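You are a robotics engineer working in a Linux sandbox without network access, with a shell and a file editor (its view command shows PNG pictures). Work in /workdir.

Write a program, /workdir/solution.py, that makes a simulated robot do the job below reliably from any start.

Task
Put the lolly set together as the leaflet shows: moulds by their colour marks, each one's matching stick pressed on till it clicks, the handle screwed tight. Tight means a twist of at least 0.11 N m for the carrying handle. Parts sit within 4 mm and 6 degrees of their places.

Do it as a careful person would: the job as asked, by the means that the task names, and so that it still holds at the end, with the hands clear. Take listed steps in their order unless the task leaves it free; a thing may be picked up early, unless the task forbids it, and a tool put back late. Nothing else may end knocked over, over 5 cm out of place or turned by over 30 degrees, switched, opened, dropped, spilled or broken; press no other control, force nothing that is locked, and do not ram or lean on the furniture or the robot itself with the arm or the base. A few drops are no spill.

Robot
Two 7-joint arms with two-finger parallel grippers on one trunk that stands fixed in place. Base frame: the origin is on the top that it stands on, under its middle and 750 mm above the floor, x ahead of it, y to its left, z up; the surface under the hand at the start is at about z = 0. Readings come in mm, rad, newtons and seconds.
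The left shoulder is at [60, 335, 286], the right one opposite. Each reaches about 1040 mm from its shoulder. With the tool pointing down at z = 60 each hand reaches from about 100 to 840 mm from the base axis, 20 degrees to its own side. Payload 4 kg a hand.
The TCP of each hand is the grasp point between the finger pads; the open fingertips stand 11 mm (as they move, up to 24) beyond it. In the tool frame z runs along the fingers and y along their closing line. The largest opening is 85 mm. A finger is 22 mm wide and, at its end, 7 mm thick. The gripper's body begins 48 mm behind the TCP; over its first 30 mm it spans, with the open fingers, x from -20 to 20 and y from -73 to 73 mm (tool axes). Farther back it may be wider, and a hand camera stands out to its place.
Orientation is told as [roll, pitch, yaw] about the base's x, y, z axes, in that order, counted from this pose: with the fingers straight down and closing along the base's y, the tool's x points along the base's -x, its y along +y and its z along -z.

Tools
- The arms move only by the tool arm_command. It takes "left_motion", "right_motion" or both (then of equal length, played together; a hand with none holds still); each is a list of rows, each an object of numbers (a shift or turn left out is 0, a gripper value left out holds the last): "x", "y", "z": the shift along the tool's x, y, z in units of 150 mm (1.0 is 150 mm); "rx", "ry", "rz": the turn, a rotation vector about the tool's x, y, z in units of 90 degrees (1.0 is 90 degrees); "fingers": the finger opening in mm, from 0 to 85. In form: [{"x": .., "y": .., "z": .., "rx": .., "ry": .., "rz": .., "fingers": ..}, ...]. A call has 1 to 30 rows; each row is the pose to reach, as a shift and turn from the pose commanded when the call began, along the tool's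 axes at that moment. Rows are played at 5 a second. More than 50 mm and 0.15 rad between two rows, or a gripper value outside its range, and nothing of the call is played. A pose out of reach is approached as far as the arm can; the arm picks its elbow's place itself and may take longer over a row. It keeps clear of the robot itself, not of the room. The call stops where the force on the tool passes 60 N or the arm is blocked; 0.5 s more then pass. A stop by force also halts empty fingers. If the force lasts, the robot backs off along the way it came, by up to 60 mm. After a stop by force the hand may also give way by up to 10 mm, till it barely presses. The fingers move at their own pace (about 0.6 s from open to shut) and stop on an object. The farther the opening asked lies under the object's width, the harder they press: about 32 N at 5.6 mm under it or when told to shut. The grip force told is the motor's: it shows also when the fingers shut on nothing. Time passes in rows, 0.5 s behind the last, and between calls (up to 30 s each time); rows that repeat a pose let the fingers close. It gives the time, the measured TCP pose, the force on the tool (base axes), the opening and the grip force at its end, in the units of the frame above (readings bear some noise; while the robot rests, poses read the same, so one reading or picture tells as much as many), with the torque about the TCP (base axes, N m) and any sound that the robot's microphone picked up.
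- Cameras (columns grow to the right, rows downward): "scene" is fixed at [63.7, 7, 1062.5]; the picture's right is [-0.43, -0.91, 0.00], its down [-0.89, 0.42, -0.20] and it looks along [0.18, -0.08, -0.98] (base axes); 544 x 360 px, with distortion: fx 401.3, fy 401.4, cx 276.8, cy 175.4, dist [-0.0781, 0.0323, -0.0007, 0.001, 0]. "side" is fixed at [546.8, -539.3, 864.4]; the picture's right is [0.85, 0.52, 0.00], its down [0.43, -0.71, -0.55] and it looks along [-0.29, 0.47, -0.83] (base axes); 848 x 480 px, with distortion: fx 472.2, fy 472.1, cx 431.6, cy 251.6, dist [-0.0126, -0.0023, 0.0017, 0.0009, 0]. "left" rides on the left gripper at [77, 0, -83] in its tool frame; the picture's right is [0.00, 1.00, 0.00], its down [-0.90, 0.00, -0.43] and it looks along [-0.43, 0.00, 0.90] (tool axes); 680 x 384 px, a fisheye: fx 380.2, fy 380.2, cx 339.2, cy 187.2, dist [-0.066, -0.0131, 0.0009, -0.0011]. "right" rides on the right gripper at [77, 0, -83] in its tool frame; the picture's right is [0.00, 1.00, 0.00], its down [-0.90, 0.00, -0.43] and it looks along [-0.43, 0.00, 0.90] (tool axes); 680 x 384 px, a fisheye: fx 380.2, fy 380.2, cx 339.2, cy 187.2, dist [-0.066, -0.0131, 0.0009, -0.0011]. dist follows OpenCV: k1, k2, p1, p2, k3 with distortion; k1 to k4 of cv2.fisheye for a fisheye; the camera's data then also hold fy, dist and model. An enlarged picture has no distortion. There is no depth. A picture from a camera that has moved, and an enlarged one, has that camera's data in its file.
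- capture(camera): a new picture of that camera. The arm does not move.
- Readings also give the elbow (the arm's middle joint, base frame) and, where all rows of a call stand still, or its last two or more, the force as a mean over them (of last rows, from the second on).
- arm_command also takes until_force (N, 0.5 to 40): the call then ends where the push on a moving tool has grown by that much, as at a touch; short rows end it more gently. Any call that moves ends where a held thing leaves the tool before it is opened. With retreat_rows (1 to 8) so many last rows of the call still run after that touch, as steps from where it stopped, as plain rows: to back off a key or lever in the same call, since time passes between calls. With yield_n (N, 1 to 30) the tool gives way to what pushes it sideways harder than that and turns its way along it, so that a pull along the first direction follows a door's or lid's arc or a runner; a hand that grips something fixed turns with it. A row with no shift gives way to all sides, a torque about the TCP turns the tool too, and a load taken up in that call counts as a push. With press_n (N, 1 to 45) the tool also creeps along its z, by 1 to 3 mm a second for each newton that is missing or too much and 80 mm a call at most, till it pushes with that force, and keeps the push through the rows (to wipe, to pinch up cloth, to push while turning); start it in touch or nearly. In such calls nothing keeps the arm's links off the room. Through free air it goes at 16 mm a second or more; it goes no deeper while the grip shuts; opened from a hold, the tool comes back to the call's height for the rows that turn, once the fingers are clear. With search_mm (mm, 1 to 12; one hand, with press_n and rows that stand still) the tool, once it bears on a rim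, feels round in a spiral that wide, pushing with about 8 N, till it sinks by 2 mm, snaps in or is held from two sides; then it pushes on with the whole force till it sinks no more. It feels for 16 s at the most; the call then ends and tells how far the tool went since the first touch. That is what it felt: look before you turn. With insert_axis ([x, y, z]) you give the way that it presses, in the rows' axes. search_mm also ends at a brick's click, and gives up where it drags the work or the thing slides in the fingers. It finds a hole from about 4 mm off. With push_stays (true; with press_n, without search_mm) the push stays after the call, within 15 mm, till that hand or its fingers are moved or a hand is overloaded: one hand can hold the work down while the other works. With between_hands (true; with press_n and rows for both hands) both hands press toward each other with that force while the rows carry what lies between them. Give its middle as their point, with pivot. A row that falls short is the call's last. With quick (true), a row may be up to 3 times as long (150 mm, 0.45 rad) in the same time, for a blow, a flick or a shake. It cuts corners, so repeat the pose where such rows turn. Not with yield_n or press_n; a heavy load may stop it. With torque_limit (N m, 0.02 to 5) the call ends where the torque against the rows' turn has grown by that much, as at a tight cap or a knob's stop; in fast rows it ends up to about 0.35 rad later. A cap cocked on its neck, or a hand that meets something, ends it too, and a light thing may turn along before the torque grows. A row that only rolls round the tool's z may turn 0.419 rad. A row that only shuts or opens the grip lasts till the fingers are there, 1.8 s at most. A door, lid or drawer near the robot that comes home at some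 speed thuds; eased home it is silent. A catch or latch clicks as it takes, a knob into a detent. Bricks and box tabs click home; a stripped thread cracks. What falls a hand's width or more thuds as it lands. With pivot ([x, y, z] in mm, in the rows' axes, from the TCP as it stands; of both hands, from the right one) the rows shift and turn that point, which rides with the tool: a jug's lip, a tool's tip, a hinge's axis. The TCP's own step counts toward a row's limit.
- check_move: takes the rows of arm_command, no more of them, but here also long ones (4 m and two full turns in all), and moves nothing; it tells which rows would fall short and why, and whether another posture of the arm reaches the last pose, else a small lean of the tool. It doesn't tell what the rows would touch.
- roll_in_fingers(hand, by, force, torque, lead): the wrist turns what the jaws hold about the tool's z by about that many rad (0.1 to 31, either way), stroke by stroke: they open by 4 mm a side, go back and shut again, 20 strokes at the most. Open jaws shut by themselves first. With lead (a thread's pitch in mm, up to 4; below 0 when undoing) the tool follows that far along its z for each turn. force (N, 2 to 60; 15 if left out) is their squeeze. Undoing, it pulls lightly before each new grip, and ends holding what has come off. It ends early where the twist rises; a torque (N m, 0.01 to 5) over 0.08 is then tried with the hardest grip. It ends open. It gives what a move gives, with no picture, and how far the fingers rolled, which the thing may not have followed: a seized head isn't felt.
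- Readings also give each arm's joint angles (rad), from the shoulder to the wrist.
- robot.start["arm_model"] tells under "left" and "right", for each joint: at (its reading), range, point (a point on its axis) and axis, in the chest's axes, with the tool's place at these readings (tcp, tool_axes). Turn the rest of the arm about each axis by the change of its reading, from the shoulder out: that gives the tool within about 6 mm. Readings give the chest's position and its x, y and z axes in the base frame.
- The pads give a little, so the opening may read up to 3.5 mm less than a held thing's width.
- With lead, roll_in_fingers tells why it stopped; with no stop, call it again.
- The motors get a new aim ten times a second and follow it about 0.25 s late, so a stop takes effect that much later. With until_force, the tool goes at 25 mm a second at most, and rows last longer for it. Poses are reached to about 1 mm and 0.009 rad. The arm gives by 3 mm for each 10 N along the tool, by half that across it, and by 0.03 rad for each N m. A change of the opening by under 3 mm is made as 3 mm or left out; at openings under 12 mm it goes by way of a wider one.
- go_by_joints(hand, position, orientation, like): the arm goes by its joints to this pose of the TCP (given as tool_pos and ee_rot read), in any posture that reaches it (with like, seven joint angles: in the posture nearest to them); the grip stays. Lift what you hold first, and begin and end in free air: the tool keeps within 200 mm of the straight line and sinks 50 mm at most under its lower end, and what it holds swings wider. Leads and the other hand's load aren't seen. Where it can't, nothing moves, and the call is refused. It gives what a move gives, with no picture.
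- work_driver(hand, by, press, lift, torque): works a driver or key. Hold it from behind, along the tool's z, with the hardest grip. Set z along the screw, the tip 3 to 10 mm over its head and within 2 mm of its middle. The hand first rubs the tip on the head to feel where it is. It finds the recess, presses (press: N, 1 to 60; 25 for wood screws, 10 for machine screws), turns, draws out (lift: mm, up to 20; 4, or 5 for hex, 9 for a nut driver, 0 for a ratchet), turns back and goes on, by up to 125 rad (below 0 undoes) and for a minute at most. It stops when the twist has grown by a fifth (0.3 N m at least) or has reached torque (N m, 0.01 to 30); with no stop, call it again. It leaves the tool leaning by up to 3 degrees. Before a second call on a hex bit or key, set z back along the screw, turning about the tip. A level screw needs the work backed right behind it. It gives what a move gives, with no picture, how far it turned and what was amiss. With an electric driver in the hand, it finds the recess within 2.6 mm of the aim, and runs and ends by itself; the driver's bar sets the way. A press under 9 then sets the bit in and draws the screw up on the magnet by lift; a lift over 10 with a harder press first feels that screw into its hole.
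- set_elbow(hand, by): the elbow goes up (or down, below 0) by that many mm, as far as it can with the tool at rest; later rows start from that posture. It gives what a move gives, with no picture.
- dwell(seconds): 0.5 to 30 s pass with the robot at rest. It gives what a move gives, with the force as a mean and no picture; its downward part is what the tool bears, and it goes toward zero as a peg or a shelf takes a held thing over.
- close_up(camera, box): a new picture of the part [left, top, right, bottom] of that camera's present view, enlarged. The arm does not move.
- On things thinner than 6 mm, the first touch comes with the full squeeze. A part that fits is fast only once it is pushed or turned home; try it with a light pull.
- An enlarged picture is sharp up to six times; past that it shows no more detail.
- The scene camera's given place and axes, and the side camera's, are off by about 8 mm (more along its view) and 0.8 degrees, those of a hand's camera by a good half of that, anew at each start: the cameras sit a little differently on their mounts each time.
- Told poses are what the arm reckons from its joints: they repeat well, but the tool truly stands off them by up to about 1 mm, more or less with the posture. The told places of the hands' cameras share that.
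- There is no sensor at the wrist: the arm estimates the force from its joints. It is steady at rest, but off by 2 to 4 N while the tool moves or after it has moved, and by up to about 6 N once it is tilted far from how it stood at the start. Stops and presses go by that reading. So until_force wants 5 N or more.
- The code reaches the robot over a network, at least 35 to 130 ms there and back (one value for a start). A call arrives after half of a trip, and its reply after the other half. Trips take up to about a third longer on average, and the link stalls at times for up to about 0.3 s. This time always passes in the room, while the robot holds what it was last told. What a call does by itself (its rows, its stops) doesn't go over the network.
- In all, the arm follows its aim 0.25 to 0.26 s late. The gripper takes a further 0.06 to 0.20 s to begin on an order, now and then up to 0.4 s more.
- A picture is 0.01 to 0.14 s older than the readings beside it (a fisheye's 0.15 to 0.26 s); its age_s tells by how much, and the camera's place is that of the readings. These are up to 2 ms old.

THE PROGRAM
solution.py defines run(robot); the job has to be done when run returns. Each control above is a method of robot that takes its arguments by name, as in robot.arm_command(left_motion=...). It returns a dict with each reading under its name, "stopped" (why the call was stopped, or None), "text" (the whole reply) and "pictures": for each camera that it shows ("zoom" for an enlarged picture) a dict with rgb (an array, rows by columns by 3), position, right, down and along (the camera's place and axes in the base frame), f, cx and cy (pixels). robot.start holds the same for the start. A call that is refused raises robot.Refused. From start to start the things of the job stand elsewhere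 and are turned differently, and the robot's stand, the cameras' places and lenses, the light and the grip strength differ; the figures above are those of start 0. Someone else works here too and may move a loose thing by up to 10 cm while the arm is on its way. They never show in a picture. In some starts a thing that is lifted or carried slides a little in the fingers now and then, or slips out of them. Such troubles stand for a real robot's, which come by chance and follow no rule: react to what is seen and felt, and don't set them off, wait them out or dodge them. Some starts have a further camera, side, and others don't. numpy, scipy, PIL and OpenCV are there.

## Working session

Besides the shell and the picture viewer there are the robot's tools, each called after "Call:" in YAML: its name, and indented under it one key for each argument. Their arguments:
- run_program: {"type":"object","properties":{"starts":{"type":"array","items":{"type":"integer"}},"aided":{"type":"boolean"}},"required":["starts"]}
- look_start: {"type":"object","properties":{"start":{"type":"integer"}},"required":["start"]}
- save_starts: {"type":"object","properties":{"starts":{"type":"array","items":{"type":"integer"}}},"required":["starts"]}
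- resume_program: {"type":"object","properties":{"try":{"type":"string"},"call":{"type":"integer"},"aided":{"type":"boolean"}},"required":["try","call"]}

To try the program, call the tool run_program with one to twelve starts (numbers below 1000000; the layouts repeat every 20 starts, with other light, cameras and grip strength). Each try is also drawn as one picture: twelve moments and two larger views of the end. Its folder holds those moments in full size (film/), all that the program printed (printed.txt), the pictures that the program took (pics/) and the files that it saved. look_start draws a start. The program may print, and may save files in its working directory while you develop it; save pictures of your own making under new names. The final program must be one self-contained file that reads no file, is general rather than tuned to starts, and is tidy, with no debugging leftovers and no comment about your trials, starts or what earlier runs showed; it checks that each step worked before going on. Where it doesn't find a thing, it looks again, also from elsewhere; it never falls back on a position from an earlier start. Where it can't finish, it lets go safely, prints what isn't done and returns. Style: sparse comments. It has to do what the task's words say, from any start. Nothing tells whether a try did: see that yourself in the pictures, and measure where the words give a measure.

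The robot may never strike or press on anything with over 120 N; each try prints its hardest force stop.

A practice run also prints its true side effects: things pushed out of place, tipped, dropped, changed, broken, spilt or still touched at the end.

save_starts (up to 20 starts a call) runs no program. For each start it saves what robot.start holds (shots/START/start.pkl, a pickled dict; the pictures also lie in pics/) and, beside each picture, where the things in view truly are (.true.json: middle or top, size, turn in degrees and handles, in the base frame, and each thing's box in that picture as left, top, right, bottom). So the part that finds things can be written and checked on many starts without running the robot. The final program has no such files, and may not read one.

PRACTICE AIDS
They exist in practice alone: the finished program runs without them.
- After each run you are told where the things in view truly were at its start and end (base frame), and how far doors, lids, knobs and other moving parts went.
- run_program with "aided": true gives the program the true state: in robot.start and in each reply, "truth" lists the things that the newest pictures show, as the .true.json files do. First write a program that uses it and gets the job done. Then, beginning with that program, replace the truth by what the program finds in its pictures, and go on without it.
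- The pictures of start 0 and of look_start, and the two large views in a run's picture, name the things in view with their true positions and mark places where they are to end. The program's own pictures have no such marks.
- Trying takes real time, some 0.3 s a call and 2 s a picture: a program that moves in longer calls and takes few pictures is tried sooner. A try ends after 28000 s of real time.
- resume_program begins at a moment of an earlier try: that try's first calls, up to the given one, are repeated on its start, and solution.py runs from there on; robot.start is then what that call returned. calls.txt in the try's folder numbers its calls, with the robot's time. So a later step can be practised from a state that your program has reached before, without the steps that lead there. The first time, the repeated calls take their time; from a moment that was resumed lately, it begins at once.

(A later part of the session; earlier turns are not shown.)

```bash
cd /workdir && cat src/a_geom.py src/b_shapes.py src/c_vision.py
```

```text
"""Puts the lolly set together: moulds into the stand, sticks onto them, then the carrying handle."""
from collections import namedtuple
from copy import copy
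from functools import cache
from itertools import product

import cv2
import numpy as np
from scipy import ndimage
from scipy.optimize import least_squares
from scipy.spatial import ConvexHull, cKDTree
from scipy.spatial.transform import Rotation

HANDS = ('left', 'right')
SIDE = {'left': 1, 'right': -1}
OTHER = {'left': 'right', 'right': 'left'}
COLOURS = ('yellow', 'orange', 'red', 'purple', 'blue', 'green')  # in the leaflet's order


class Setback(Exception):
    """A step did not work out and has to be planned anew."""


# ---------------------------------------------------------------- poses (4 x 4, mm, degrees)

def pose(rotation=np.eye(3), place=(0, 0, 0)):
    T = np.eye(4)
    T[:3, :3], T[:3, 3] = rotation, place
    return T


def shift(x=0.0, y=0.0, z=0.0):
    return pose(place=(x, y, z))


def matrix(rotvec):
    return cv2.Rodrigues(np.asarray(rotvec, float))[0]


def turn(axis, degrees):
    return pose(matrix(np.eye(3)['xyz'.index(axis)] * np.radians(degrees)))


def rotvec(T):
    return Rotation.from_matrix(T[:3, :3]).as_rotvec()


def inverse(T):
    return pose(T[:3, :3].T, -T[:3, :3].T @ T[:3, 3])


def apply(T, points):
    return np.asarray(points, float) @ T[:3, :3].T + T[:3, 3]


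def norm(v):
    return np.linalg.norm(v, axis=-1)


def angle(a, b):
    return np.degrees(np.arccos(np.clip(np.dot(a, b) / (norm(a) * norm(b)), -1, 1)))


def wrap(degrees):
    return (degrees + 180) % 360 - 180


def ramp(x, zero, one):
    return np.clip((x - zero) / (one - zero), 0, 1)


def swing(a, b):
    """Rotation vector of the shortest turn from direction a to direction b."""
    axis = np.cross(a, b)
    return axis / max(norm(axis), 1e-9) * np.arctan2(norm(axis), np.dot(a, b))


def tilt(T):
    return angle(T[:3, 2], (0, 0, 1))


def nudged(T, step, about):
    """T shifted by step[:3] and turned by step[3:] about a point, all in base axes."""
    R = matrix(step[3:])
    return pose(R, about + step[:3] - R @ about) @ T


def upright(T, about=(0, 0, 0)):
    return nudged(T, np.r_[0, 0, 0, swing(T[:3, 2], (0, 0, 1))], apply(T, about))


def apart(A, B, points):
    return norm(apply(A, points) - apply(B, points)).max()


# ---------------------------------------------------------------- shapes: lists of convex pieces

def ring(a, b, z, power=2.0, count=28):
    t = np.linspace(0, 2 * np.pi, count, endpoint=False)
    c, s = np.cos(t), np.sin(t)
    r = (abs(c) ** power + abs(s) ** power) ** (-1 / power)
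    return np.c_[a * r * c, b * r * s, np.full(count, float(z))]


def lathe(*levels, power=2.0):
    return np.vstack([ring(a, b, z, power) for a, b, z in levels])


def slab(half_thickness, *levels):
    return np.array([(sx * w, sy * half_thickness, z) for w, z in levels for sx in (-1, 1) for sy in (-1, 1)])


def box(low, high):
    return np.array([(x, y, z) for x in (low[0], high[0]) for y in (low[1], high[1]) for z in (low[2], high[2])], float)


def solid(shape):
    return [piece for piece in shape if np.ptp(piece[:, 2])]


def grown(piece, margin):
    return (piece[:, None] + box([-margin] * 3, [margin] * 3)).reshape(-1, 3)


def distance(shape, points):
    """About how far the points lie outside the shape."""
    faces = [ConvexHull(piece).equations for piece in shape]
    return np.min([(points @ f[:, :3].T + f[:, 3]).max(-1) for f in faces], axis=0)


BOARD, DECK, BOSS = 10.0, 57.0, 69.0
PLACES = [(row, column) for row in (1, -1) for column in (1, 0, -1)]
MARKS = [box((56 * r - 5, 68 * c - 18, DECK), (56 * r + 5, 68 * c + 18, DECK))[::2] for r, c in PLACES]
STAND = [box((-65, -113, 0), (65, 113, DECK)), lathe((14, 14, DECK), (14, 14, BOSS))]
RACK = box((-40, -17, -75), (40, 17, 0))  # what a stick hangs in, in the stick's frame
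MOULD = [lathe((17.6, 8.6, 0), (21.9, 12, 85), power=4.25), ring(19, 10.4, 85, 4.25)]
STICK_TOP = [lathe((26, 15.6, 0), (26, 15.6, 4), (25, 14.6, 5), power=4),
             slab(3.4, (7.8, 4), (11, 38.5), (9.5, 43.5), (5.5, 46))]
STICK = STICK_TOP + [lathe((19, 9.3, 0), (15.5, 7, -6), power=4), slab(1.3, (6, 0), (6, -55), (4.8, -58.5), (2, -60))]
HANDLE = [lathe((2.5, 2.5, 0), (3.9, 3.9, 1.5), (3.9, 3.9, 10)), lathe((6, 6, 10), (6, 6, 105)),
          lathe((13, 13, 105), (16, 16, 108), (16, 16, 122), (13, 13, 125))]
PAD = np.array([0, 0, 13.0])
CAMERA = pose(np.array([[0, 1, 0], [-0.902, 0, -0.4317], [-0.4317, 0, 0.902]]).T, (77, 0, -83))


def fingertip(gap):
    """How far the fingertips stand beyond the TCP at this opening."""
    return np.interp(gap, (0, 24, 50, 70, 85), (24, 24, 21.5, 16.5, 11))


def fingers(gap):
    """Both fingertips, then both linkages."""
    g, tip = gap / 2, fingertip(gap)
    pad = (g, tip), (g + 7, tip), (g + 11.5, tip - 7), (g + 13, tip - 38), (g, tip - 38)
    links = (g + 2, tip - 38), (g + 14, tip - 38), (g + 31, tip - 46), (62 + 0.26 * g, -60), (62 + 0.2 * g, -72 - 0.5 * g), (8, -95)
    half = [np.array([(x, y, z) for x in (-width, width) for y, z in side]) for width, side in ((11, pad), (18, links))]
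    return [piece * (1, way, 1) for piece in half for way in (1, -1)]


WRIST = [np.vstack([box((-20, -22, -48), (20, 22, -78)), lathe((38, 42, -95), (38, 42, -140))]),
         lathe((47, 47, -138), (47, 47, -360)), box((-56, -17, -120), (-30, 17, -80)),
         box((30, -16, -135), (99, 16, -78)), box((30, -46, -190), (82, 46, -138))]


# ---------------------------------------------------------------- pictures

HUES = {'red': (-18, -10, 9, 15), 'orange': (11, 17, 30, 34), 'yellow': (38.5, 43, 54, 62),
        'green': (98, 106, 140, 155), 'blue': (195, 205, 228, 238), 'purple': (250, 262, 300, 318)}
PALEST = {'red': 0.36, 'orange': 0.42, 'yellow': 0.38, 'green': 0.26, 'blue': 0.34, 'purple': 0.26}
LOOSE, ERECT, FLAT = (20, 20, 20, 20, 20, 20), (20, 20, 20, 0.01, 0.01, 20), (20, 20, 0.01, 0.01, 0.01, 20)


def sample(image, uv, outside=0.0):
    uv = uv.astype(np.float32)
    return cv2.remap(image, uv[..., 0], uv[..., 1], cv2.INTER_LINEAR, borderValue=outside)


def fill(mask, uv, value=1):
    cv2.fillConvexPoly(mask, cv2.convexHull(np.round(uv * 16).astype(np.int32)), value, shift=4)


class View:
    """An enlarged hand-camera picture; mount is that camera's shared correction."""

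    def __init__(self, picture, mount, gap):
        u, _, v = np.linalg.svd(np.array([picture['right'], picture['down'], picture['along']], float).T)
        self.told, self.mount = pose(u @ v, picture['position']), mount
        self.f, self.centre = picture['f'], np.array([picture['cx'], picture['cy']])
        rgb = cv2.GaussianBlur(picture['rgb'].astype(np.float32), (0, 0), 0.7)
        some = rgb[::4, ::4].reshape(-1, 3)
        grey = some[(np.ptp(some, axis=1) < 0.25 * some.max(1)) & (some.max(1) > 80) & (some.max(1) < 245)]
        if len(grey) > 500:
            rgb /= np.median(grey / grey.mean(1, keepdims=True), axis=0)
        self.rgb, self.maps = rgb, {}
        hidden = np.zeros(rgb.shape[:2], np.uint8)
        for piece in fingers(gap):
            fill(hidden, self.pixels(apply(inverse(CAMERA @ mount), grown(piece, 1.5))))
        self.clear = 1 - hidden

    @property
    def place(self):
        return self.told @ self.mount

    def without(self, pieces):
        """This view with the given pieces blanked out."""
        view = copy(self)
        view.clear = self.clear.copy()
        for piece in pieces:
            fill(view.clear, self.project(grown(piece, 1)), 0)
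        return view

    def pixels(self, local):
        return local[..., :2] / np.maximum(local[..., 2:], 5.0) * self.f + self.centre

    def project(self, points):
        return self.pixels(apply(inverse(self.place), points))

    def on_level(self, uv, z):
        rays = np.c_[(uv - self.centre) / self.f, np.ones(len(uv))] @ self.place[:3, :3].T
        return self.place[:3, 3] + rays * ((z - self.place[2, 3]) / rays[:, 2])[:, None]

    def scale(self, point):
        return self.f / max(apply(inverse(self.place), point)[2], 5.0)

    def shows(self, points):
        return sample(self.clear, self.project(points).reshape(1, -1, 2))[0] > 0.5

    def colour(self, name):
        """How surely each pixel has this colour, 0 to 255."""
        if name not in self.maps:
            hue, sat, value = cv2.split(cv2.cvtColor(self.rgb / 255, cv2.COLOR_RGB2HSV))
            hue = (hue + 30) % 360 - 30
            a, b, c, d = HUES[name]
            palest = PALEST[name] + (0.022 * np.maximum(hue - 20, 0) if name == 'orange' else 0)
            sure = ramp(hue, a, b) * ramp(hue, d, c) * ramp(sat - palest, -0.07, 0.07) * ramp(sat * value, 0.015, 0.04)
            self.maps[name] = (255 * sure).astype(np.uint8)
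        return self.maps[name]


def outline(shape, T, view, spacing=4.0):
    """Points on the shape's silhouette and round its flat pieces: in its own frame, in pixels, normals, piece."""
    C = inverse(view.place) @ T
    eye, hulls, found = inverse(C)[:3, 3], {}, []
    for number, piece in enumerate(shape):
        flat = np.ptp(piece[:, 2]) == 0
        if flat and found and angle(eye - piece.mean(0), (0, 0, 1)) > 72:
            continue
        uv = view.pixels(apply(C, piece))
        corners = cv2.convexHull(uv.astype(np.float32), returnPoints=False).ravel()
        following = np.roll(corners, -1)
        sides = uv[following] - uv[corners]
        length = norm(sides) + 1e-9
        normals = np.c_[sides[:, 1], -sides[:, 0]] / length[:, None]
        if not flat:
            hulls[number] = normals, (normals * uv[corners]).sum(1)
        ends = np.cumsum(length)
        count = int(np.clip(ends[-1] / spacing, 8, 160))
        along = (np.arange(count) + 0.5) * ends[-1] / count
        k = np.searchsorted(ends, along)
        part = ((ends[k] - along) / length[k])[:, None]
        points = piece[corners[k]] * part + piece[following[k]] * (1 - part)
        found.append((points, view.pixels(apply(C, points)), normals[k], np.full(count, number)))
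    points, uv, normals, owner = map(np.concatenate, zip(*found))
    keep, flat = sample(view.clear, uv[None])[0] > 0.5, ~np.isin(owner, list(hulls))
    for number, (n, d) in hulls.items():
        keep &= flat | (owner == number) | ((uv @ n.T - d).max(1) > 0.5)
    return points[keep], uv[keep], normals[keep], owner[keep]


def find_edges(view, uv, normals, colours, reach):
    """Offset in pixels of the likeliest edge along each normal, and how clear that edge is."""
    steps = np.arange(-reach - 4, reach + 5)
    line = uv[:, None] + steps[:, None] * normals[:, None]
    across = normals[:, None, ::-1] * (1, -1)
    rgb = sum(sample(view.rgb, line + k * across) for k in (-1.5, 0, 1.5)) / 3
    rise = np.gradient(np.log(rgb + 25), axis=1)
    strength, clear = np.zeros((2, *rise.shape[:2]))
    for name in set(colours):
        own = colours == name
        if name == 'plain':
            strength[own] = norm(rise[own])
            clear[own] = strength[own] / (strength[own] + 0.03)
        elif name == 'dark':
            strength[own] = np.maximum(rise[own].mean(2), 0)
            clear[own] = strength[own] ** 2 / (strength[own] ** 2 + 0.06 ** 2)
        else:
            strength[own] = norm(rise[own] - 0.6 * rise[own].mean(2, keepdims=True))
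            inside = ndimage.uniform_filter1d(sample(view.colour(name), line[own]) / 255, 3, axis=1)
            border = np.maximum(np.roll(inside, 3, 1), 0.35) * (1 - np.roll(inside, -3, 1))  # glare may bleach the inside
            clear[own] = border * strength[own] / (strength[own] + 0.04)
    clear *= ndimage.minimum_filter1d(sample(view.clear, line), 7, axis=1)
    clear *= strength >= ndimage.maximum_filter1d(strength, 3, axis=1)
    k = 4 + (clear * np.exp(-0.5 * (steps / reach) ** 2))[:, 4:-4].argmax(1)
    rows = np.arange(len(uv))
    a, b, c = (strength[rows, k + j] for j in (-1, 0, 1))
    return steps[k] + np.clip(0.5 * (c - a) / np.maximum(2 * b - a - c, 1e-6), -0.5, 0.5), clear[rows, k]


def fit(shape, colour, T, views, reach=6.0, trust=LOOSE, axes=np.eye(3), pivot=None):
    """Moves the shape onto the edges in the views; returns its pose and the share of its outline on edges.
    trust: how far (mm, degrees) it may shift along these axes and turn about them through its point pivot."""
    pivot = np.vstack(shape).mean(0) if pivot is None else pivot
    slack = np.ravel([(0.002 * view.f, 0.002 * view.f, 0.0005 * view.f, 0.0005 * view.f) for view in views])
    stiffness = 1 / np.r_[trust[:3], np.radians(trust[3:]), slack] ** 2  # each view may be shifted, and its edges swollen
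    names = np.broadcast_to(colour, len(shape))
    gone, share = np.zeros(len(stiffness)), 0.0
    for width in np.maximum(reach * np.array([1, 1, 0.7, 0.5, 0.35, 0.25, 0.2, 0.2]), 1.0):
        about, rows = apply(T, pivot), []
        for k, view in enumerate(views):
            points, uv, normals, owner = outline(shape, T, view)
            if not len(uv):
                continue
            scale, own = view.scale(about), slice(6 + 4 * k, 10 + 4 * k)
            span = max(2, int(round(width * scale)))
            J = np.zeros((len(uv), len(gone)))
            J[:, own] = np.c_[normals, names[owner] == 'dark', names[owner] != 'dark']
            offset, weight = find_edges(view, uv + (J @ gone)[:, None] * normals, normals, names[owner], span)
            world = apply(T, points)
            local = apply(inverse(view.place), world)
            g = np.c_[normals, -(normals * local[:, :2]).sum(1) / local[:, 2]] * view.f / local[:, 2:]
            g = g @ view.place[:3, :3].T
            J[:, :6] = np.c_[g @ axes, np.cross(world - about, g) @ axes]
            hit = (weight > 0.15) & (abs(offset) < max(1.2, 0.6 * scale))
            rows.append((J, offset, weight * min(1, 25 / len(uv)), np.full(len(uv), 0.35 * span), hit))
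        if not rows:
            return T, 0.0
        J, offset, weight, spread, hit = map(np.concatenate, zip(*rows))
        step, share = np.zeros(len(gone)), hit.mean()
        for _ in range(4):
            w = weight / (spread ** 2 + (offset - J @ step) ** 2)
            step = np.linalg.solve(J.T * w @ J + np.diag(stiffness), J.T @ (w * offset) - stiffness * gone)
        T, gone = nudged(T, np.r_[axes @ step[:3], axes @ step[3:6]], about), gone + step
    return T, share
```

```bash
cd /workdir && cat src/d_stand.py src/e_find.py src/f_arms.py
```

```text
# ---------------------------------------------------------------- the stand, and the cameras' mounts

def spot_stand(view):
    """The stand's pose and the colours of those of its marks that this view shows."""
    seen = []
    for name in COLOURS:
        for blob in cv2.findContours((view.colour(name) > 128).astype(np.uint8), cv2.RETR_EXTERNAL, cv2.CHAIN_APPROX_NONE)[0]:
            if len(blob) > 25:
                flat = view.on_level(blob[:, 0].astype(float), DECK)[:, :2].astype(np.float32)
                middle, size, heading = cv2.minAreaRect(flat)
                if 30 < max(size) < 41 and 6 < min(size) < 14 and cv2.contourArea(flat) > 0.7 * size[0] * size[1]:
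                    seen.append((name, np.array(middle), (heading + 90 * (size[0] < size[1])) % 180 - 90))
    middles = np.array([mark.mean(0) for mark in MARKS])
    best = None, {}
    for _, middle, heading in seen:
        for mark in middles:
            T = shift(*middle) @ turn('z', heading) @ shift(*-mark[:2])
            pairs = {k: s for k, m in enumerate(apply(T, middles)[:, :2]) for s in seen if norm(s[1] - m) < 14}
            if len(pairs) > max(3, len(best[1])) and len({PLACES[k][1] for k in pairs} - {0}) == 2:
                a, b = middles[list(pairs), :2], np.array([s[1] for s in pairs.values()])
                yaw = np.angle(((b - b.mean(0)) @ (1, 1j) * ((a - a.mean(0)) @ (1, -1j))).sum(), deg=True)
                best = shift(*b.mean(0)) @ turn('z', yaw) @ shift(*-a.mean(0)), {k: s[0] for k, s in pairs.items()}
    return best


def calibrate(views, stand, colours):
    """Corrects the mount of one hand's camera from its views of the marks; returns the stand's pose."""
    corners = np.vstack(MARKS)
    fits = [(view, *fit(MARKS, colours, stand, [view], reach=12)) for view in views]
    seen = [(view, view.project(apply(T, corners))) for view, T, share in fits if share > 0.6]
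    if len(seen) < 3:
        raise Setback('the colour marks were not seen well enough')

    def small(v):
        return pose(matrix(v[3:] / 300), v[:3])

    def moved(x):
        return shift(*x[:2]) @ stand @ turn('z', x[2])

    def errors(x):
        points = apply(moved(x), corners)
        misfit = [view.pixels(apply(inverse(view.told @ small(x[3:9] + e)), points)) - uv
                  for (view, uv), e in zip(seen, x[9:].reshape(-1, 6))]
        return np.r_[np.ravel(misfit) / 0.3, x[3:9] / 5, x[9:] / 0.35]

    x = least_squares(errors, np.zeros(9 + 6 * len(seen))).x
    if abs(x[9:]).max() > 2:
        raise Setback('the views of the stand do not agree')
    views[0].mount[:] = small(x[3:9])
    return moved(x)


# ---------------------------------------------------------------- finding the parts

WORK_AREA = (90, 660), (-760, 760)


def grid(*axes):
    return np.stack(np.meshgrid(*axes, indexing='ij'), -1)


def stray(shape, colour, T, views):
    """How much the colour goes on outside the shape, and how much other colours show inside it."""
    weights = np.random.default_rng(0).dirichlet(np.full(len(shape[0]), 0.1), 60)
    outside, inside = [np.zeros(1)], np.full(len(COLOURS), 1.0)
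    for view in views:
        _, uv, normals, _ = outline(solid(shape), T, view)
        if len(uv):
            outside.append(sample(view.colour(colour), (uv + normals * (2 + 2 * view.scale(T[:3, 3])))[None])[0])
            inside += [sample(view.colour(name), view.project(apply(T, weights @ shape[0]))[None]).sum() for name in COLOURS]
    return 2 * np.concatenate(outside).mean() / 255 + max(0, 0.75 - inside[COLOURS.index(colour)] / inside.sum())


def nearest_views(views, point, count=4):
    seeing = [view for view in views if view.shows(point)[0]]
    return sorted(seeing, key=lambda view: norm(view.place[:3, 3] - point))[:count]


def evidence(view, colour, known):
    """Per pixel, how much speaks for a loose part of this colour; known things of the colour say nothing."""
    blank = 1 - view.clear
    for piece in known:
        fill(blank, view.project(piece))
    blank = cv2.dilate(blank, np.ones((5, 5), np.uint8))
    others = np.max([view.colour(name) for name in COLOURS if name != colour], axis=0) / 255
    own = view.colour(colour) / 255
    return ((own - 0.4 * (1 - others * (1 - own))) * (1 - blank)).astype(np.float32)


def coloured_spots(views, maps):
    """Middles of the lumps of space that have the colour in nearly all views."""
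    cells = grid(np.arange(*WORK_AREA[0], 7.0), np.arange(*WORK_AREA[1], 7.0), np.arange(6.0, 160, 9))
    votes = np.array([sample(m, view.project(cells).reshape(len(cells), -1, 2)) for view, m in zip(views, maps)])
    pro, contra = (votes > 0.15).sum(0), (votes < -0.15).sum(0)
    labels, count = ndimage.label(((pro >= 2) & (pro >= 1.5 * contra)).reshape(cells.shape[:3]), np.ones((3, 3, 3)))
    lumps = [cells[labels == k + 1] for k in range(count)]
    return [lump.mean(0) for lump in sorted(lumps, key=len, reverse=True)[:6] if len(lump) >= 10]


def match(shape, attitudes, spot, views, maps, keep=3):
    """The poses near spot whose silhouettes cover the most evidence."""
    middle = (np.vstack(shape).min(0) + np.vstack(shape).max(0)) / 2
    places = spot + grid(*[np.arange(-28, 29, 3.5)] * 2, np.arange(-35, 36, 5.0)).reshape(-1, 3)
    crops = []
    for view, m in zip(views, maps):
        zoom, centre = 0.45 / view.scale(spot), view.project(spot)
        crop = sample(m, centre + (grid(*[np.arange(-50, 51)] * 2)[..., ::-1]) / zoom)
        crops.append((view, zoom, centre, crop, (view.project(places)[None] - centre) * zoom + 50))
    found = []
    for attitude in attitudes:
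        T = attitude @ shift(*-middle)
        total = np.where(places[:, 2] + apply(T, np.vstack(shape))[:, 2].min() < -6, -1e6, 0.0)
        for view, zoom, centre, crop, where in crops:
            mask = np.zeros((65, 65), np.float32)
            for piece in shape:
                fill(mask, (view.project(apply(T, piece) + spot) - centre) * zoom * 0.96 + 32)
            total += sample(cv2.filter2D(crop, -1, mask, borderType=cv2.BORDER_CONSTANT), where)[0]
        found.append((total.max(), shift(*places[total.argmax()]) @ T))
    return [T for _, T in sorted(found, key=lambda f: -f[0])[:keep]]


def find_coloured(kind, colour, views, known):
    """The pose of a loose mould or stick, standing, leaning or lying; None if it is not in the views."""
    maps = {view: evidence(view, colour, known) for view in views}
    spots = coloured_spots(views, list(maps.values()))
    standing = [turn('z', yaw) for yaw in range(0, 180, 12)]
    fallen = [turn('z', heading) @ turn('x', lean) @ turn('z', roll)
              for heading in range(0, 360, 15) for lean in (22, 45, 70, 90, 110) for roll in (0, 90)]
    whole, top, looks = (MOULD, MOULD, (colour, 'dark')) if kind == 'mould' else (STICK, STICK_TOP, colour)
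    best = 0.4, None
    for shape, attitudes, keep, trust in ((top, standing, 2, ERECT), (whole, fallen, 6, LOOSE)):
        for spot in spots:
            near = nearest_views(views, spot)
            for T in match(shape, attitudes, spot, near, [maps[view] for view in near], keep):
                T = fit(shape, looks, T, near, trust=trust)[0]
                T, share = fit(shape, looks, T, near, reach=3, trust=trust)
                best = max(best, (share - stray(shape, colour, T, near), T), key=lambda b: b[0])
        if best[0] > 0.55:
            break
    return best[1]


def handle_guesses(view, count=4):
    """Places and headings where a picture, laid flat on the table, shows a plain shaft with a knob."""
    cell, half = 1.5, 210
    origin = view.on_level(np.array([view.rgb.shape[1::-1]]) * (0.5, 0.42), 15)[0]
    steps = np.arange(-half, half + 1) * cell
    uv = view.project(origin + grid(steps, steps, [0.0])[:, :, 0].transpose(1, 0, 2))
    rgb = sample(cv2.GaussianBlur(view.rgb, (0, 0), 0.4 * cell * view.scale(origin)), uv)
    plain = sample(view.clear, uv) * ramp(np.ptp(rgb, axis=2) / (rgb.max(2) + 1), 0.3, 0.18) * ramp(rgb.max(2), 35, 60)
    layers = np.dstack([np.log(rgb[..., 2] + 25), plain]).astype(np.float32)

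    def mean(image, length, width, x=0.0, y=0.0):
        blurred = cv2.blur(image, (int(length / cell) | 1, int(width / cell) | 1))
        return np.roll(blurred, (-round(x / cell), -round(y / cell)), (1, 0))

    found = []
    for heading in range(0, 180, 3):
        M = cv2.getRotationMatrix2D((half, half), heading, 1)
        light, grey = cv2.split(cv2.warpAffine(layers, M, layers.shape[:2]))
        gy, gx = map(abs, np.gradient(light))
        along = cv2.dilate(gy / (gy + 2 * gx + 0.015), np.ones((2, 1), np.uint8))
        across = cv2.dilate(gx / (gx + 2 * gy + 0.015), np.ones((1, 3), np.uint8))
        shaft = np.sqrt(abs(mean(along, 88, 1, y=-6) * mean(along, 88, 1, y=6))) * mean(grey * ramp(gx, 0.06, 0.02), 88, 5)
        for way in (1, -1):
            knob = (mean(along, 15, 3, 58 * way, 15) + mean(along, 15, 3, 58 * way, -15) + mean(across, 1, 24, 68 * way)
                    + mean(across, 1, 7, 47 * way, 11) / 2 + mean(across, 1, 7, 47 * way, -11) / 2) / 4
            beyond = (mean(along, 24, 1, -74 * way, 6) + mean(along, 24, 1, -74 * way, -6)) / 2
            score = shaft * knob * mean(grey, 12, 22, 58 * way) * (1 - 0.7 * beyond)
            _, value, _, at = cv2.minMaxLoc(score)
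            place = origin[:2] + (cv2.invertAffineTransform(M) @ (*at, 1) - half) * cell
            found.append((value, place, heading + 90 - 90 * way))
    guesses = []
    for guess in sorted(found, key=lambda f: -f[0]):
        if len(guesses) < count and all(norm(guess[1] - g[1]) > 15 or abs(wrap(guess[2] - g[2])) > 15 for g in guesses):
            guesses.append(guess)
    return guesses


def plainness(T, views):
    """Share of the handle's middle line that looks evenly white or grey."""
    line, shares = apply(T, [(0, 0, z) for z in np.r_[14:98:3, 110:121:3]]), []
    for view in views:
        rgb = sample(view.rgb, view.project(line)[None])[0][view.shows(line)]
        if len(rgb) > 3:
            even = abs(np.gradient(np.log(rgb[:, 2] + 25))) < 0.07
            shares.append(np.mean(even & (np.ptp(rgb, axis=1) < 0.25 * rgb.max(1)) & (rgb.max(1) > 45)))
    return np.mean(shares) if shares else 0.0


def find_handle(views):
    guesses = sorted((guess for view in views for guess in handle_guesses(view)), key=lambda g: -g[0])
    best = 0.5, None
    for _, place, heading in guesses[:10]:
        near = nearest_views(views, np.r_[place, 15], 5)
        for height, rise in ((11, 6), (16, 0), (16, 10), (21, 6)) if len(near) > 1 else ():
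            T = shift(*place, height) @ turn('z', heading) @ turn('y', 90 - rise) @ shift(z=-57.5)
            T = fit(HANDLE, 'plain', T, near, reach=4)[0]
            T, share = fit(HANDLE, 'plain', T, near, reach=2)
            best = max(best, (share * plainness(T, near), T), key=lambda b: b[0])
    return best[1]


# ---------------------------------------------------------------- everything else on the table

def edge_points(view, others):
    """Points in space on the edges of one picture, by matching small patches in the others."""
    light, *images = [np.log(each.rgb + 25) for each in (view, *others)]
    rise = norm(np.dstack(np.gradient(light, axis=(0, 1)))) * cv2.erode(view.clear, np.ones((9, 9), np.uint8), borderValue=0)
    size = min(rise.shape) // 4
    blocks = rise[:4 * size, :4 * size].reshape(size, 4, size, 4).swapaxes(1, 2).reshape(size, size, 16)
    row, column = np.nonzero(blocks.max(2) > 0.06)
    within = blocks.argmax(2)[row, column]
    uv = np.c_[4 * column + within % 4, 4 * row + within // 4].astype(float)
    if not len(uv):
        return np.zeros((0, 3))
    patch = grid([-3, -1, 1, 3], [-3, -1, 1, 3]).reshape(-1, 2).astype(np.float32)
    centring = np.kron(np.eye(len(patch)) - 1 / len(patch), np.eye(3)).astype(np.float32)

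    def signature(image, centres):
        values = sample(image, centres.astype(np.float32)[:, None] + patch).reshape(len(uv), -1) @ centring
        return values / (np.sqrt(np.einsum('ij,ij->i', values, values))[:, None] + 0.03)

    own, eye = signature(light, uv), view.place[2, 3]
    levels = eye - 1 / np.linspace(1 / (eye + 12), 1 / (eye - 270), 130)
    likeness = np.zeros((len(levels), len(uv)))
    for k, z in enumerate(levels):
        points = view.on_level(uv, z)
        each = [np.einsum('ij,ij->i', own, signature(image, other.project(points))) for other, image in zip(others, images)]
        likeness[k] = np.sort(each, axis=0)[-3:].mean(0)
    best = likeness.argmax(0)
    rival = np.where(abs(levels[:, None] - levels[best]) > 14, likeness, 0).max(0)
    sure = (likeness.max(0) > 0.7) & (likeness.max(0) > rival + 0.08)
    return view.on_level(uv[sure], levels[best[sure]])


def find_clutter(views, known):
    """Points on whatever else rises from the table: edges that several views agree on."""
    clouds = []
    for view in views:
        others = sorted(views, key=lambda other: apart(other.place, view.place, [(0, 0, -600), (0, 0, 600)]))
        clouds.append(edge_points(view.without([grown(piece, 2) for piece in known]), others[1:5]))
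    points = np.vstack(clouds)
    support = sum(cKDTree(cloud).query(points, distance_upper_bound=7)[0] < 7 for cloud in clouds if len(cloud))
    points = points[(support >= 3) & (points[:, 2] > BOARD + 10) & (distance(known, points) > 7)]
    return points[cKDTree(points).query_ball_point(points, 9, return_length=True) >= 10] - (0, 0, 2)


def find_boards(views):
    """The wooden boards that the parts were laid out on."""
    cells = grid(np.arange(*WORK_AREA[0], 2.0), np.arange(*WORK_AREA[1], 2.0), [BOARD])[:, :, 0]
    wood, bare = np.zeros((2, *cells.shape[:2]))
    for view in views:
        uv = view.project(cells)
        hue, sat, _ = cv2.split(cv2.cvtColor(sample(view.rgb, uv) / 255, cv2.COLOR_RGB2HSV))
        wood += sample(view.clear, uv) * ((abs(hue - 34) < 6) & (sat > 0.24) & (sat < 0.62))
        bare += sample(view.clear, uv) * (sat < 0.16)
    labels, count = ndimage.label(ndimage.binary_opening(wood > np.maximum(2 * bare, 1), np.ones((9, 9))))
    lumps = [cells[labels == k + 1] for k in range(count)]
    return [lump[ConvexHull(lump[:, :2]).vertices] for lump in lumps if len(lump) > 3000]


# ---------------------------------------------------------------- moving the arms

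UPPER_ARM, FOREARM, WRIST_TO_TCP = 421.0, 314.5, 310.0
TRAVEL = 285.0
DOWN = np.array([0, 0, -1.0])
TOOL_AT_REST = np.diag([-1.0, 1.0, -1.0])


def pointing(heading, pitch=0.0):
    """Fingers down with the camera's side toward heading; pitch swings the fingers to that side."""
    return turn('z', heading) @ turn('y', -pitch) @ turn('x', 180)


def aimed(attitude, target, distance):
    """The tool pose in which the hand's camera looks at target from that distance."""
    return shift(*(target - apply(attitude @ CAMERA, (0, 0, distance)))) @ attitude


def posture(hand, T):
    """Shoulder-to-wrist distance, wrist bend and wrist roll with the elbow up."""
    span = apply(T, (0, 0, -WRIST_TO_TCP)) - (60, 331 * SIDE[hand], 286)
    distance = norm(span)
    out = span / distance
    up = out * out[2] - (0, 0, 1)
    along = np.clip((FOREARM ** 2 - UPPER_ARM ** 2 + distance ** 2) / (2 * distance), -FOREARM, FOREARM)
    forearm = (along * out + np.sqrt(FOREARM ** 2 - along ** 2) * up / norm(up)) @ T[:3, :3]
    return distance, angle(forearm, (0, 0, 1)), np.degrees(np.arctan2(forearm[1], forearm[0]))


def strain(hand, T):
    """0 for an easy pose, 1 at the edge of what the arm surely reaches."""
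    distance, bend, roll = posture(hand, T)
    return max(0, (272 - distance) / 18, (distance - 660) / 55, (bend - 95) / 17, (30 - bend) / 18, (abs(roll) - 125) / 35)


def route(hand, start, goal, roll, step):
    """Poses from start to goal, turning the way that the wrist allows, and the wrist's roll at the end."""
    def split(T):
        lean = swing(DOWN, T[:3, 2])
        x = matrix(-lean) @ T[:3, 0]
        return np.r_[T[:3, 3], lean, np.degrees(np.arctan2(x[1], x[0]))]

    a, b = split(start), split(goal)
    ways = []
    for extra in (0, -360, 360):
        b[6] = a[6] + wrap(b[6] - a[6]) + extra
        count = max(norm(b[:3] - a[:3]) / step, (norm(b[3:6] - a[3:6]) + np.radians(abs(b[6] - a[6]))) / 0.135)
        poses = [pose(matrix(v[3:6]), v[:3]) @ pointing(v[6]) for v in np.linspace(a, b, int(count) + 2)]
        rolls = np.unwrap([roll] + [posture(hand, T)[2] for T in poses], period=360)
        ways.append((poses[1:], rolls[-1]))
        if abs(rolls[-1]) <= max(180, abs(rolls[1]) + 10):
            return ways[-1]
    return min(ways, key=lambda way: abs(way[1]))


class Arms:
    def __init__(self, robot):
        self.robot, self.readings, self.heard = robot, robot.start, ''
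        self.mounts = {hand: np.eye(4) for hand in HANDS}

    def call(self, control, **arguments):
        try:
            self.readings = getattr(self.robot, control)(**arguments)
        except self.robot.Refused as refusal:
            raise Setback(f'{control} was refused: {refusal}') from refusal
        self.heard += ''.join(line for line in self.readings['text'].splitlines() if 'heard' in line)
        if 'left the tool' in (self.readings['stopped'] or ''):
            raise Setback('a part slipped out of the fingers')
        return self.readings

    def sounds(self):
        """What was heard since this was last asked."""
        heard, self.heard = self.heard, ''
        return heard

    def tool(self, hand):
        attitude = Rotation.from_euler('xyz', self.readings[f'{hand}_ee_rot']).as_matrix()
        return pose(attitude @ TOOL_AT_REST, self.readings[f'{hand}_tool_pos'])

    def gap(self, hand):
        return self.readings[f'{hand}_finger_gap']

    def force(self, hand):
        return np.array(self.readings[f'{hand}_contact_force'], float)

    def rows(self, hand, poses, fingers=None):
        back, rows = inverse(self.tool(hand)), []
        for T in poses:
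            step = back @ T
            values = np.r_[step[:3, 3] / 150, rotvec(step) / (np.pi / 2)].round(6)
            rows.append(dict(zip(('x', 'y', 'z', 'rx', 'ry', 'rz'), values.tolist())))
            if fingers is not None:
                rows[-1]['fingers'] = float(np.clip(fingers, 0, 85))
        return rows

    def play(self, paths, fingers=None, **options):
        length = max(map(len, paths.values()))
        paths = {hand: poses + poses[-1:] * (length - len(poses)) for hand, poses in paths.items()}
        for chunk in np.array_split(np.arange(length), (length + 21) // 22):
            motions = {f'{hand}_motion': self.rows(hand, [poses[k] for k in chunk], fingers) for hand, poses in paths.items()}
            if self.call('arm_command', **motions, **options)['stopped']:
                break
        return self.readings

    def path(self, hand, goals, step=45.0):
        poses = [self.tool(hand)]
        roll = -SIDE[hand] * np.degrees(self.readings[f'{hand}_joint angles'][6])
        for goal in goals:
            more, roll = route(hand, poses[-1], goal, roll, step)
            poses += more
        return poses[1:] + poses[-1:]

    def move(self, hand, *goals, step=45.0, fingers=None, **options):
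        return self.play({hand: self.path(hand, goals, step)}, fingers, **options)

    def feel(self, hand, goal, force):
        """Goes straight to goal, slowly at the end; True if a touch ended it."""
        way = self.tool(hand)[:3, 3] - goal[:3, 3]
        left = [d for d in np.r_[0:14:2, 16:300:12] if d < norm(way)][::-1]
        return bool(self.play({hand: [shift(*(way * d / norm(way))) @ goal for d in left] + [goal]}, until_force=force)['stopped'])

    def press(self, hand, force, **options):
        tool = self.tool(hand)
        return self.play({hand: [tool] * 5}, press_n=force, insert_axis=(DOWN @ tool[:3, :3]).tolist(), **options)

    def overhead(self, hand, goal):
        """Waypoints to goal that cross the table only at a safe height."""
        here = self.tool(hand)
        raised = [shift(z=TRAVEL - T[2, 3]) @ T for T in (here, goal) if T[2, 3] < TRAVEL - 5]
        return raised + [goal]

    def travel(self, goals, fingers=None):
        reply = self.play({hand: self.path(hand, self.overhead(hand, goal)) for hand, goal in goals.items()}, fingers)
        if reply['stopped']:
            raise Setback(f"the arm was stopped: {reply['stopped']}")

    def grip(self, hand, opening):
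        return self.play({hand: [self.tool(hand)] * 2}, opening)

    def look(self, hand, points=None, half=230):
        """A picture from the hand's camera, enlarged to hold these points."""
        lens = self.robot.start['pictures'][hand]
        height, width = lens['rgb'].shape[:2]
        low, high = np.array([lens['cx'] - half, 0]), np.array([lens['cx'] + half, 0.75 * height])
        if points is not None:
            local = apply(inverse(self.tool(hand) @ CAMERA @ self.mounts[hand]), points)
            off = norm(local[:, :2])[:, None] + 1e-6
            uv = local[:, :2] / off * np.arctan2(off, local[:, 2:]) * lens['f'] + (lens['cx'], lens['cy'])
            middle, half = (uv.min(0) + uv.max(0)) / 2, np.clip(np.ptp(uv, axis=0).max() / 2 + 30, 110, 260)
            middle = np.clip(middle, 0, (width, height))
            low, high = np.maximum(middle - half, 0), np.minimum(middle + half, (width, height))
        picture = self.robot.close_up(camera=hand, box=[int(v) for v in (*low, *high)])['pictures']['zoom']
        return View(picture, self.mounts[hand], self.gap(hand))
```

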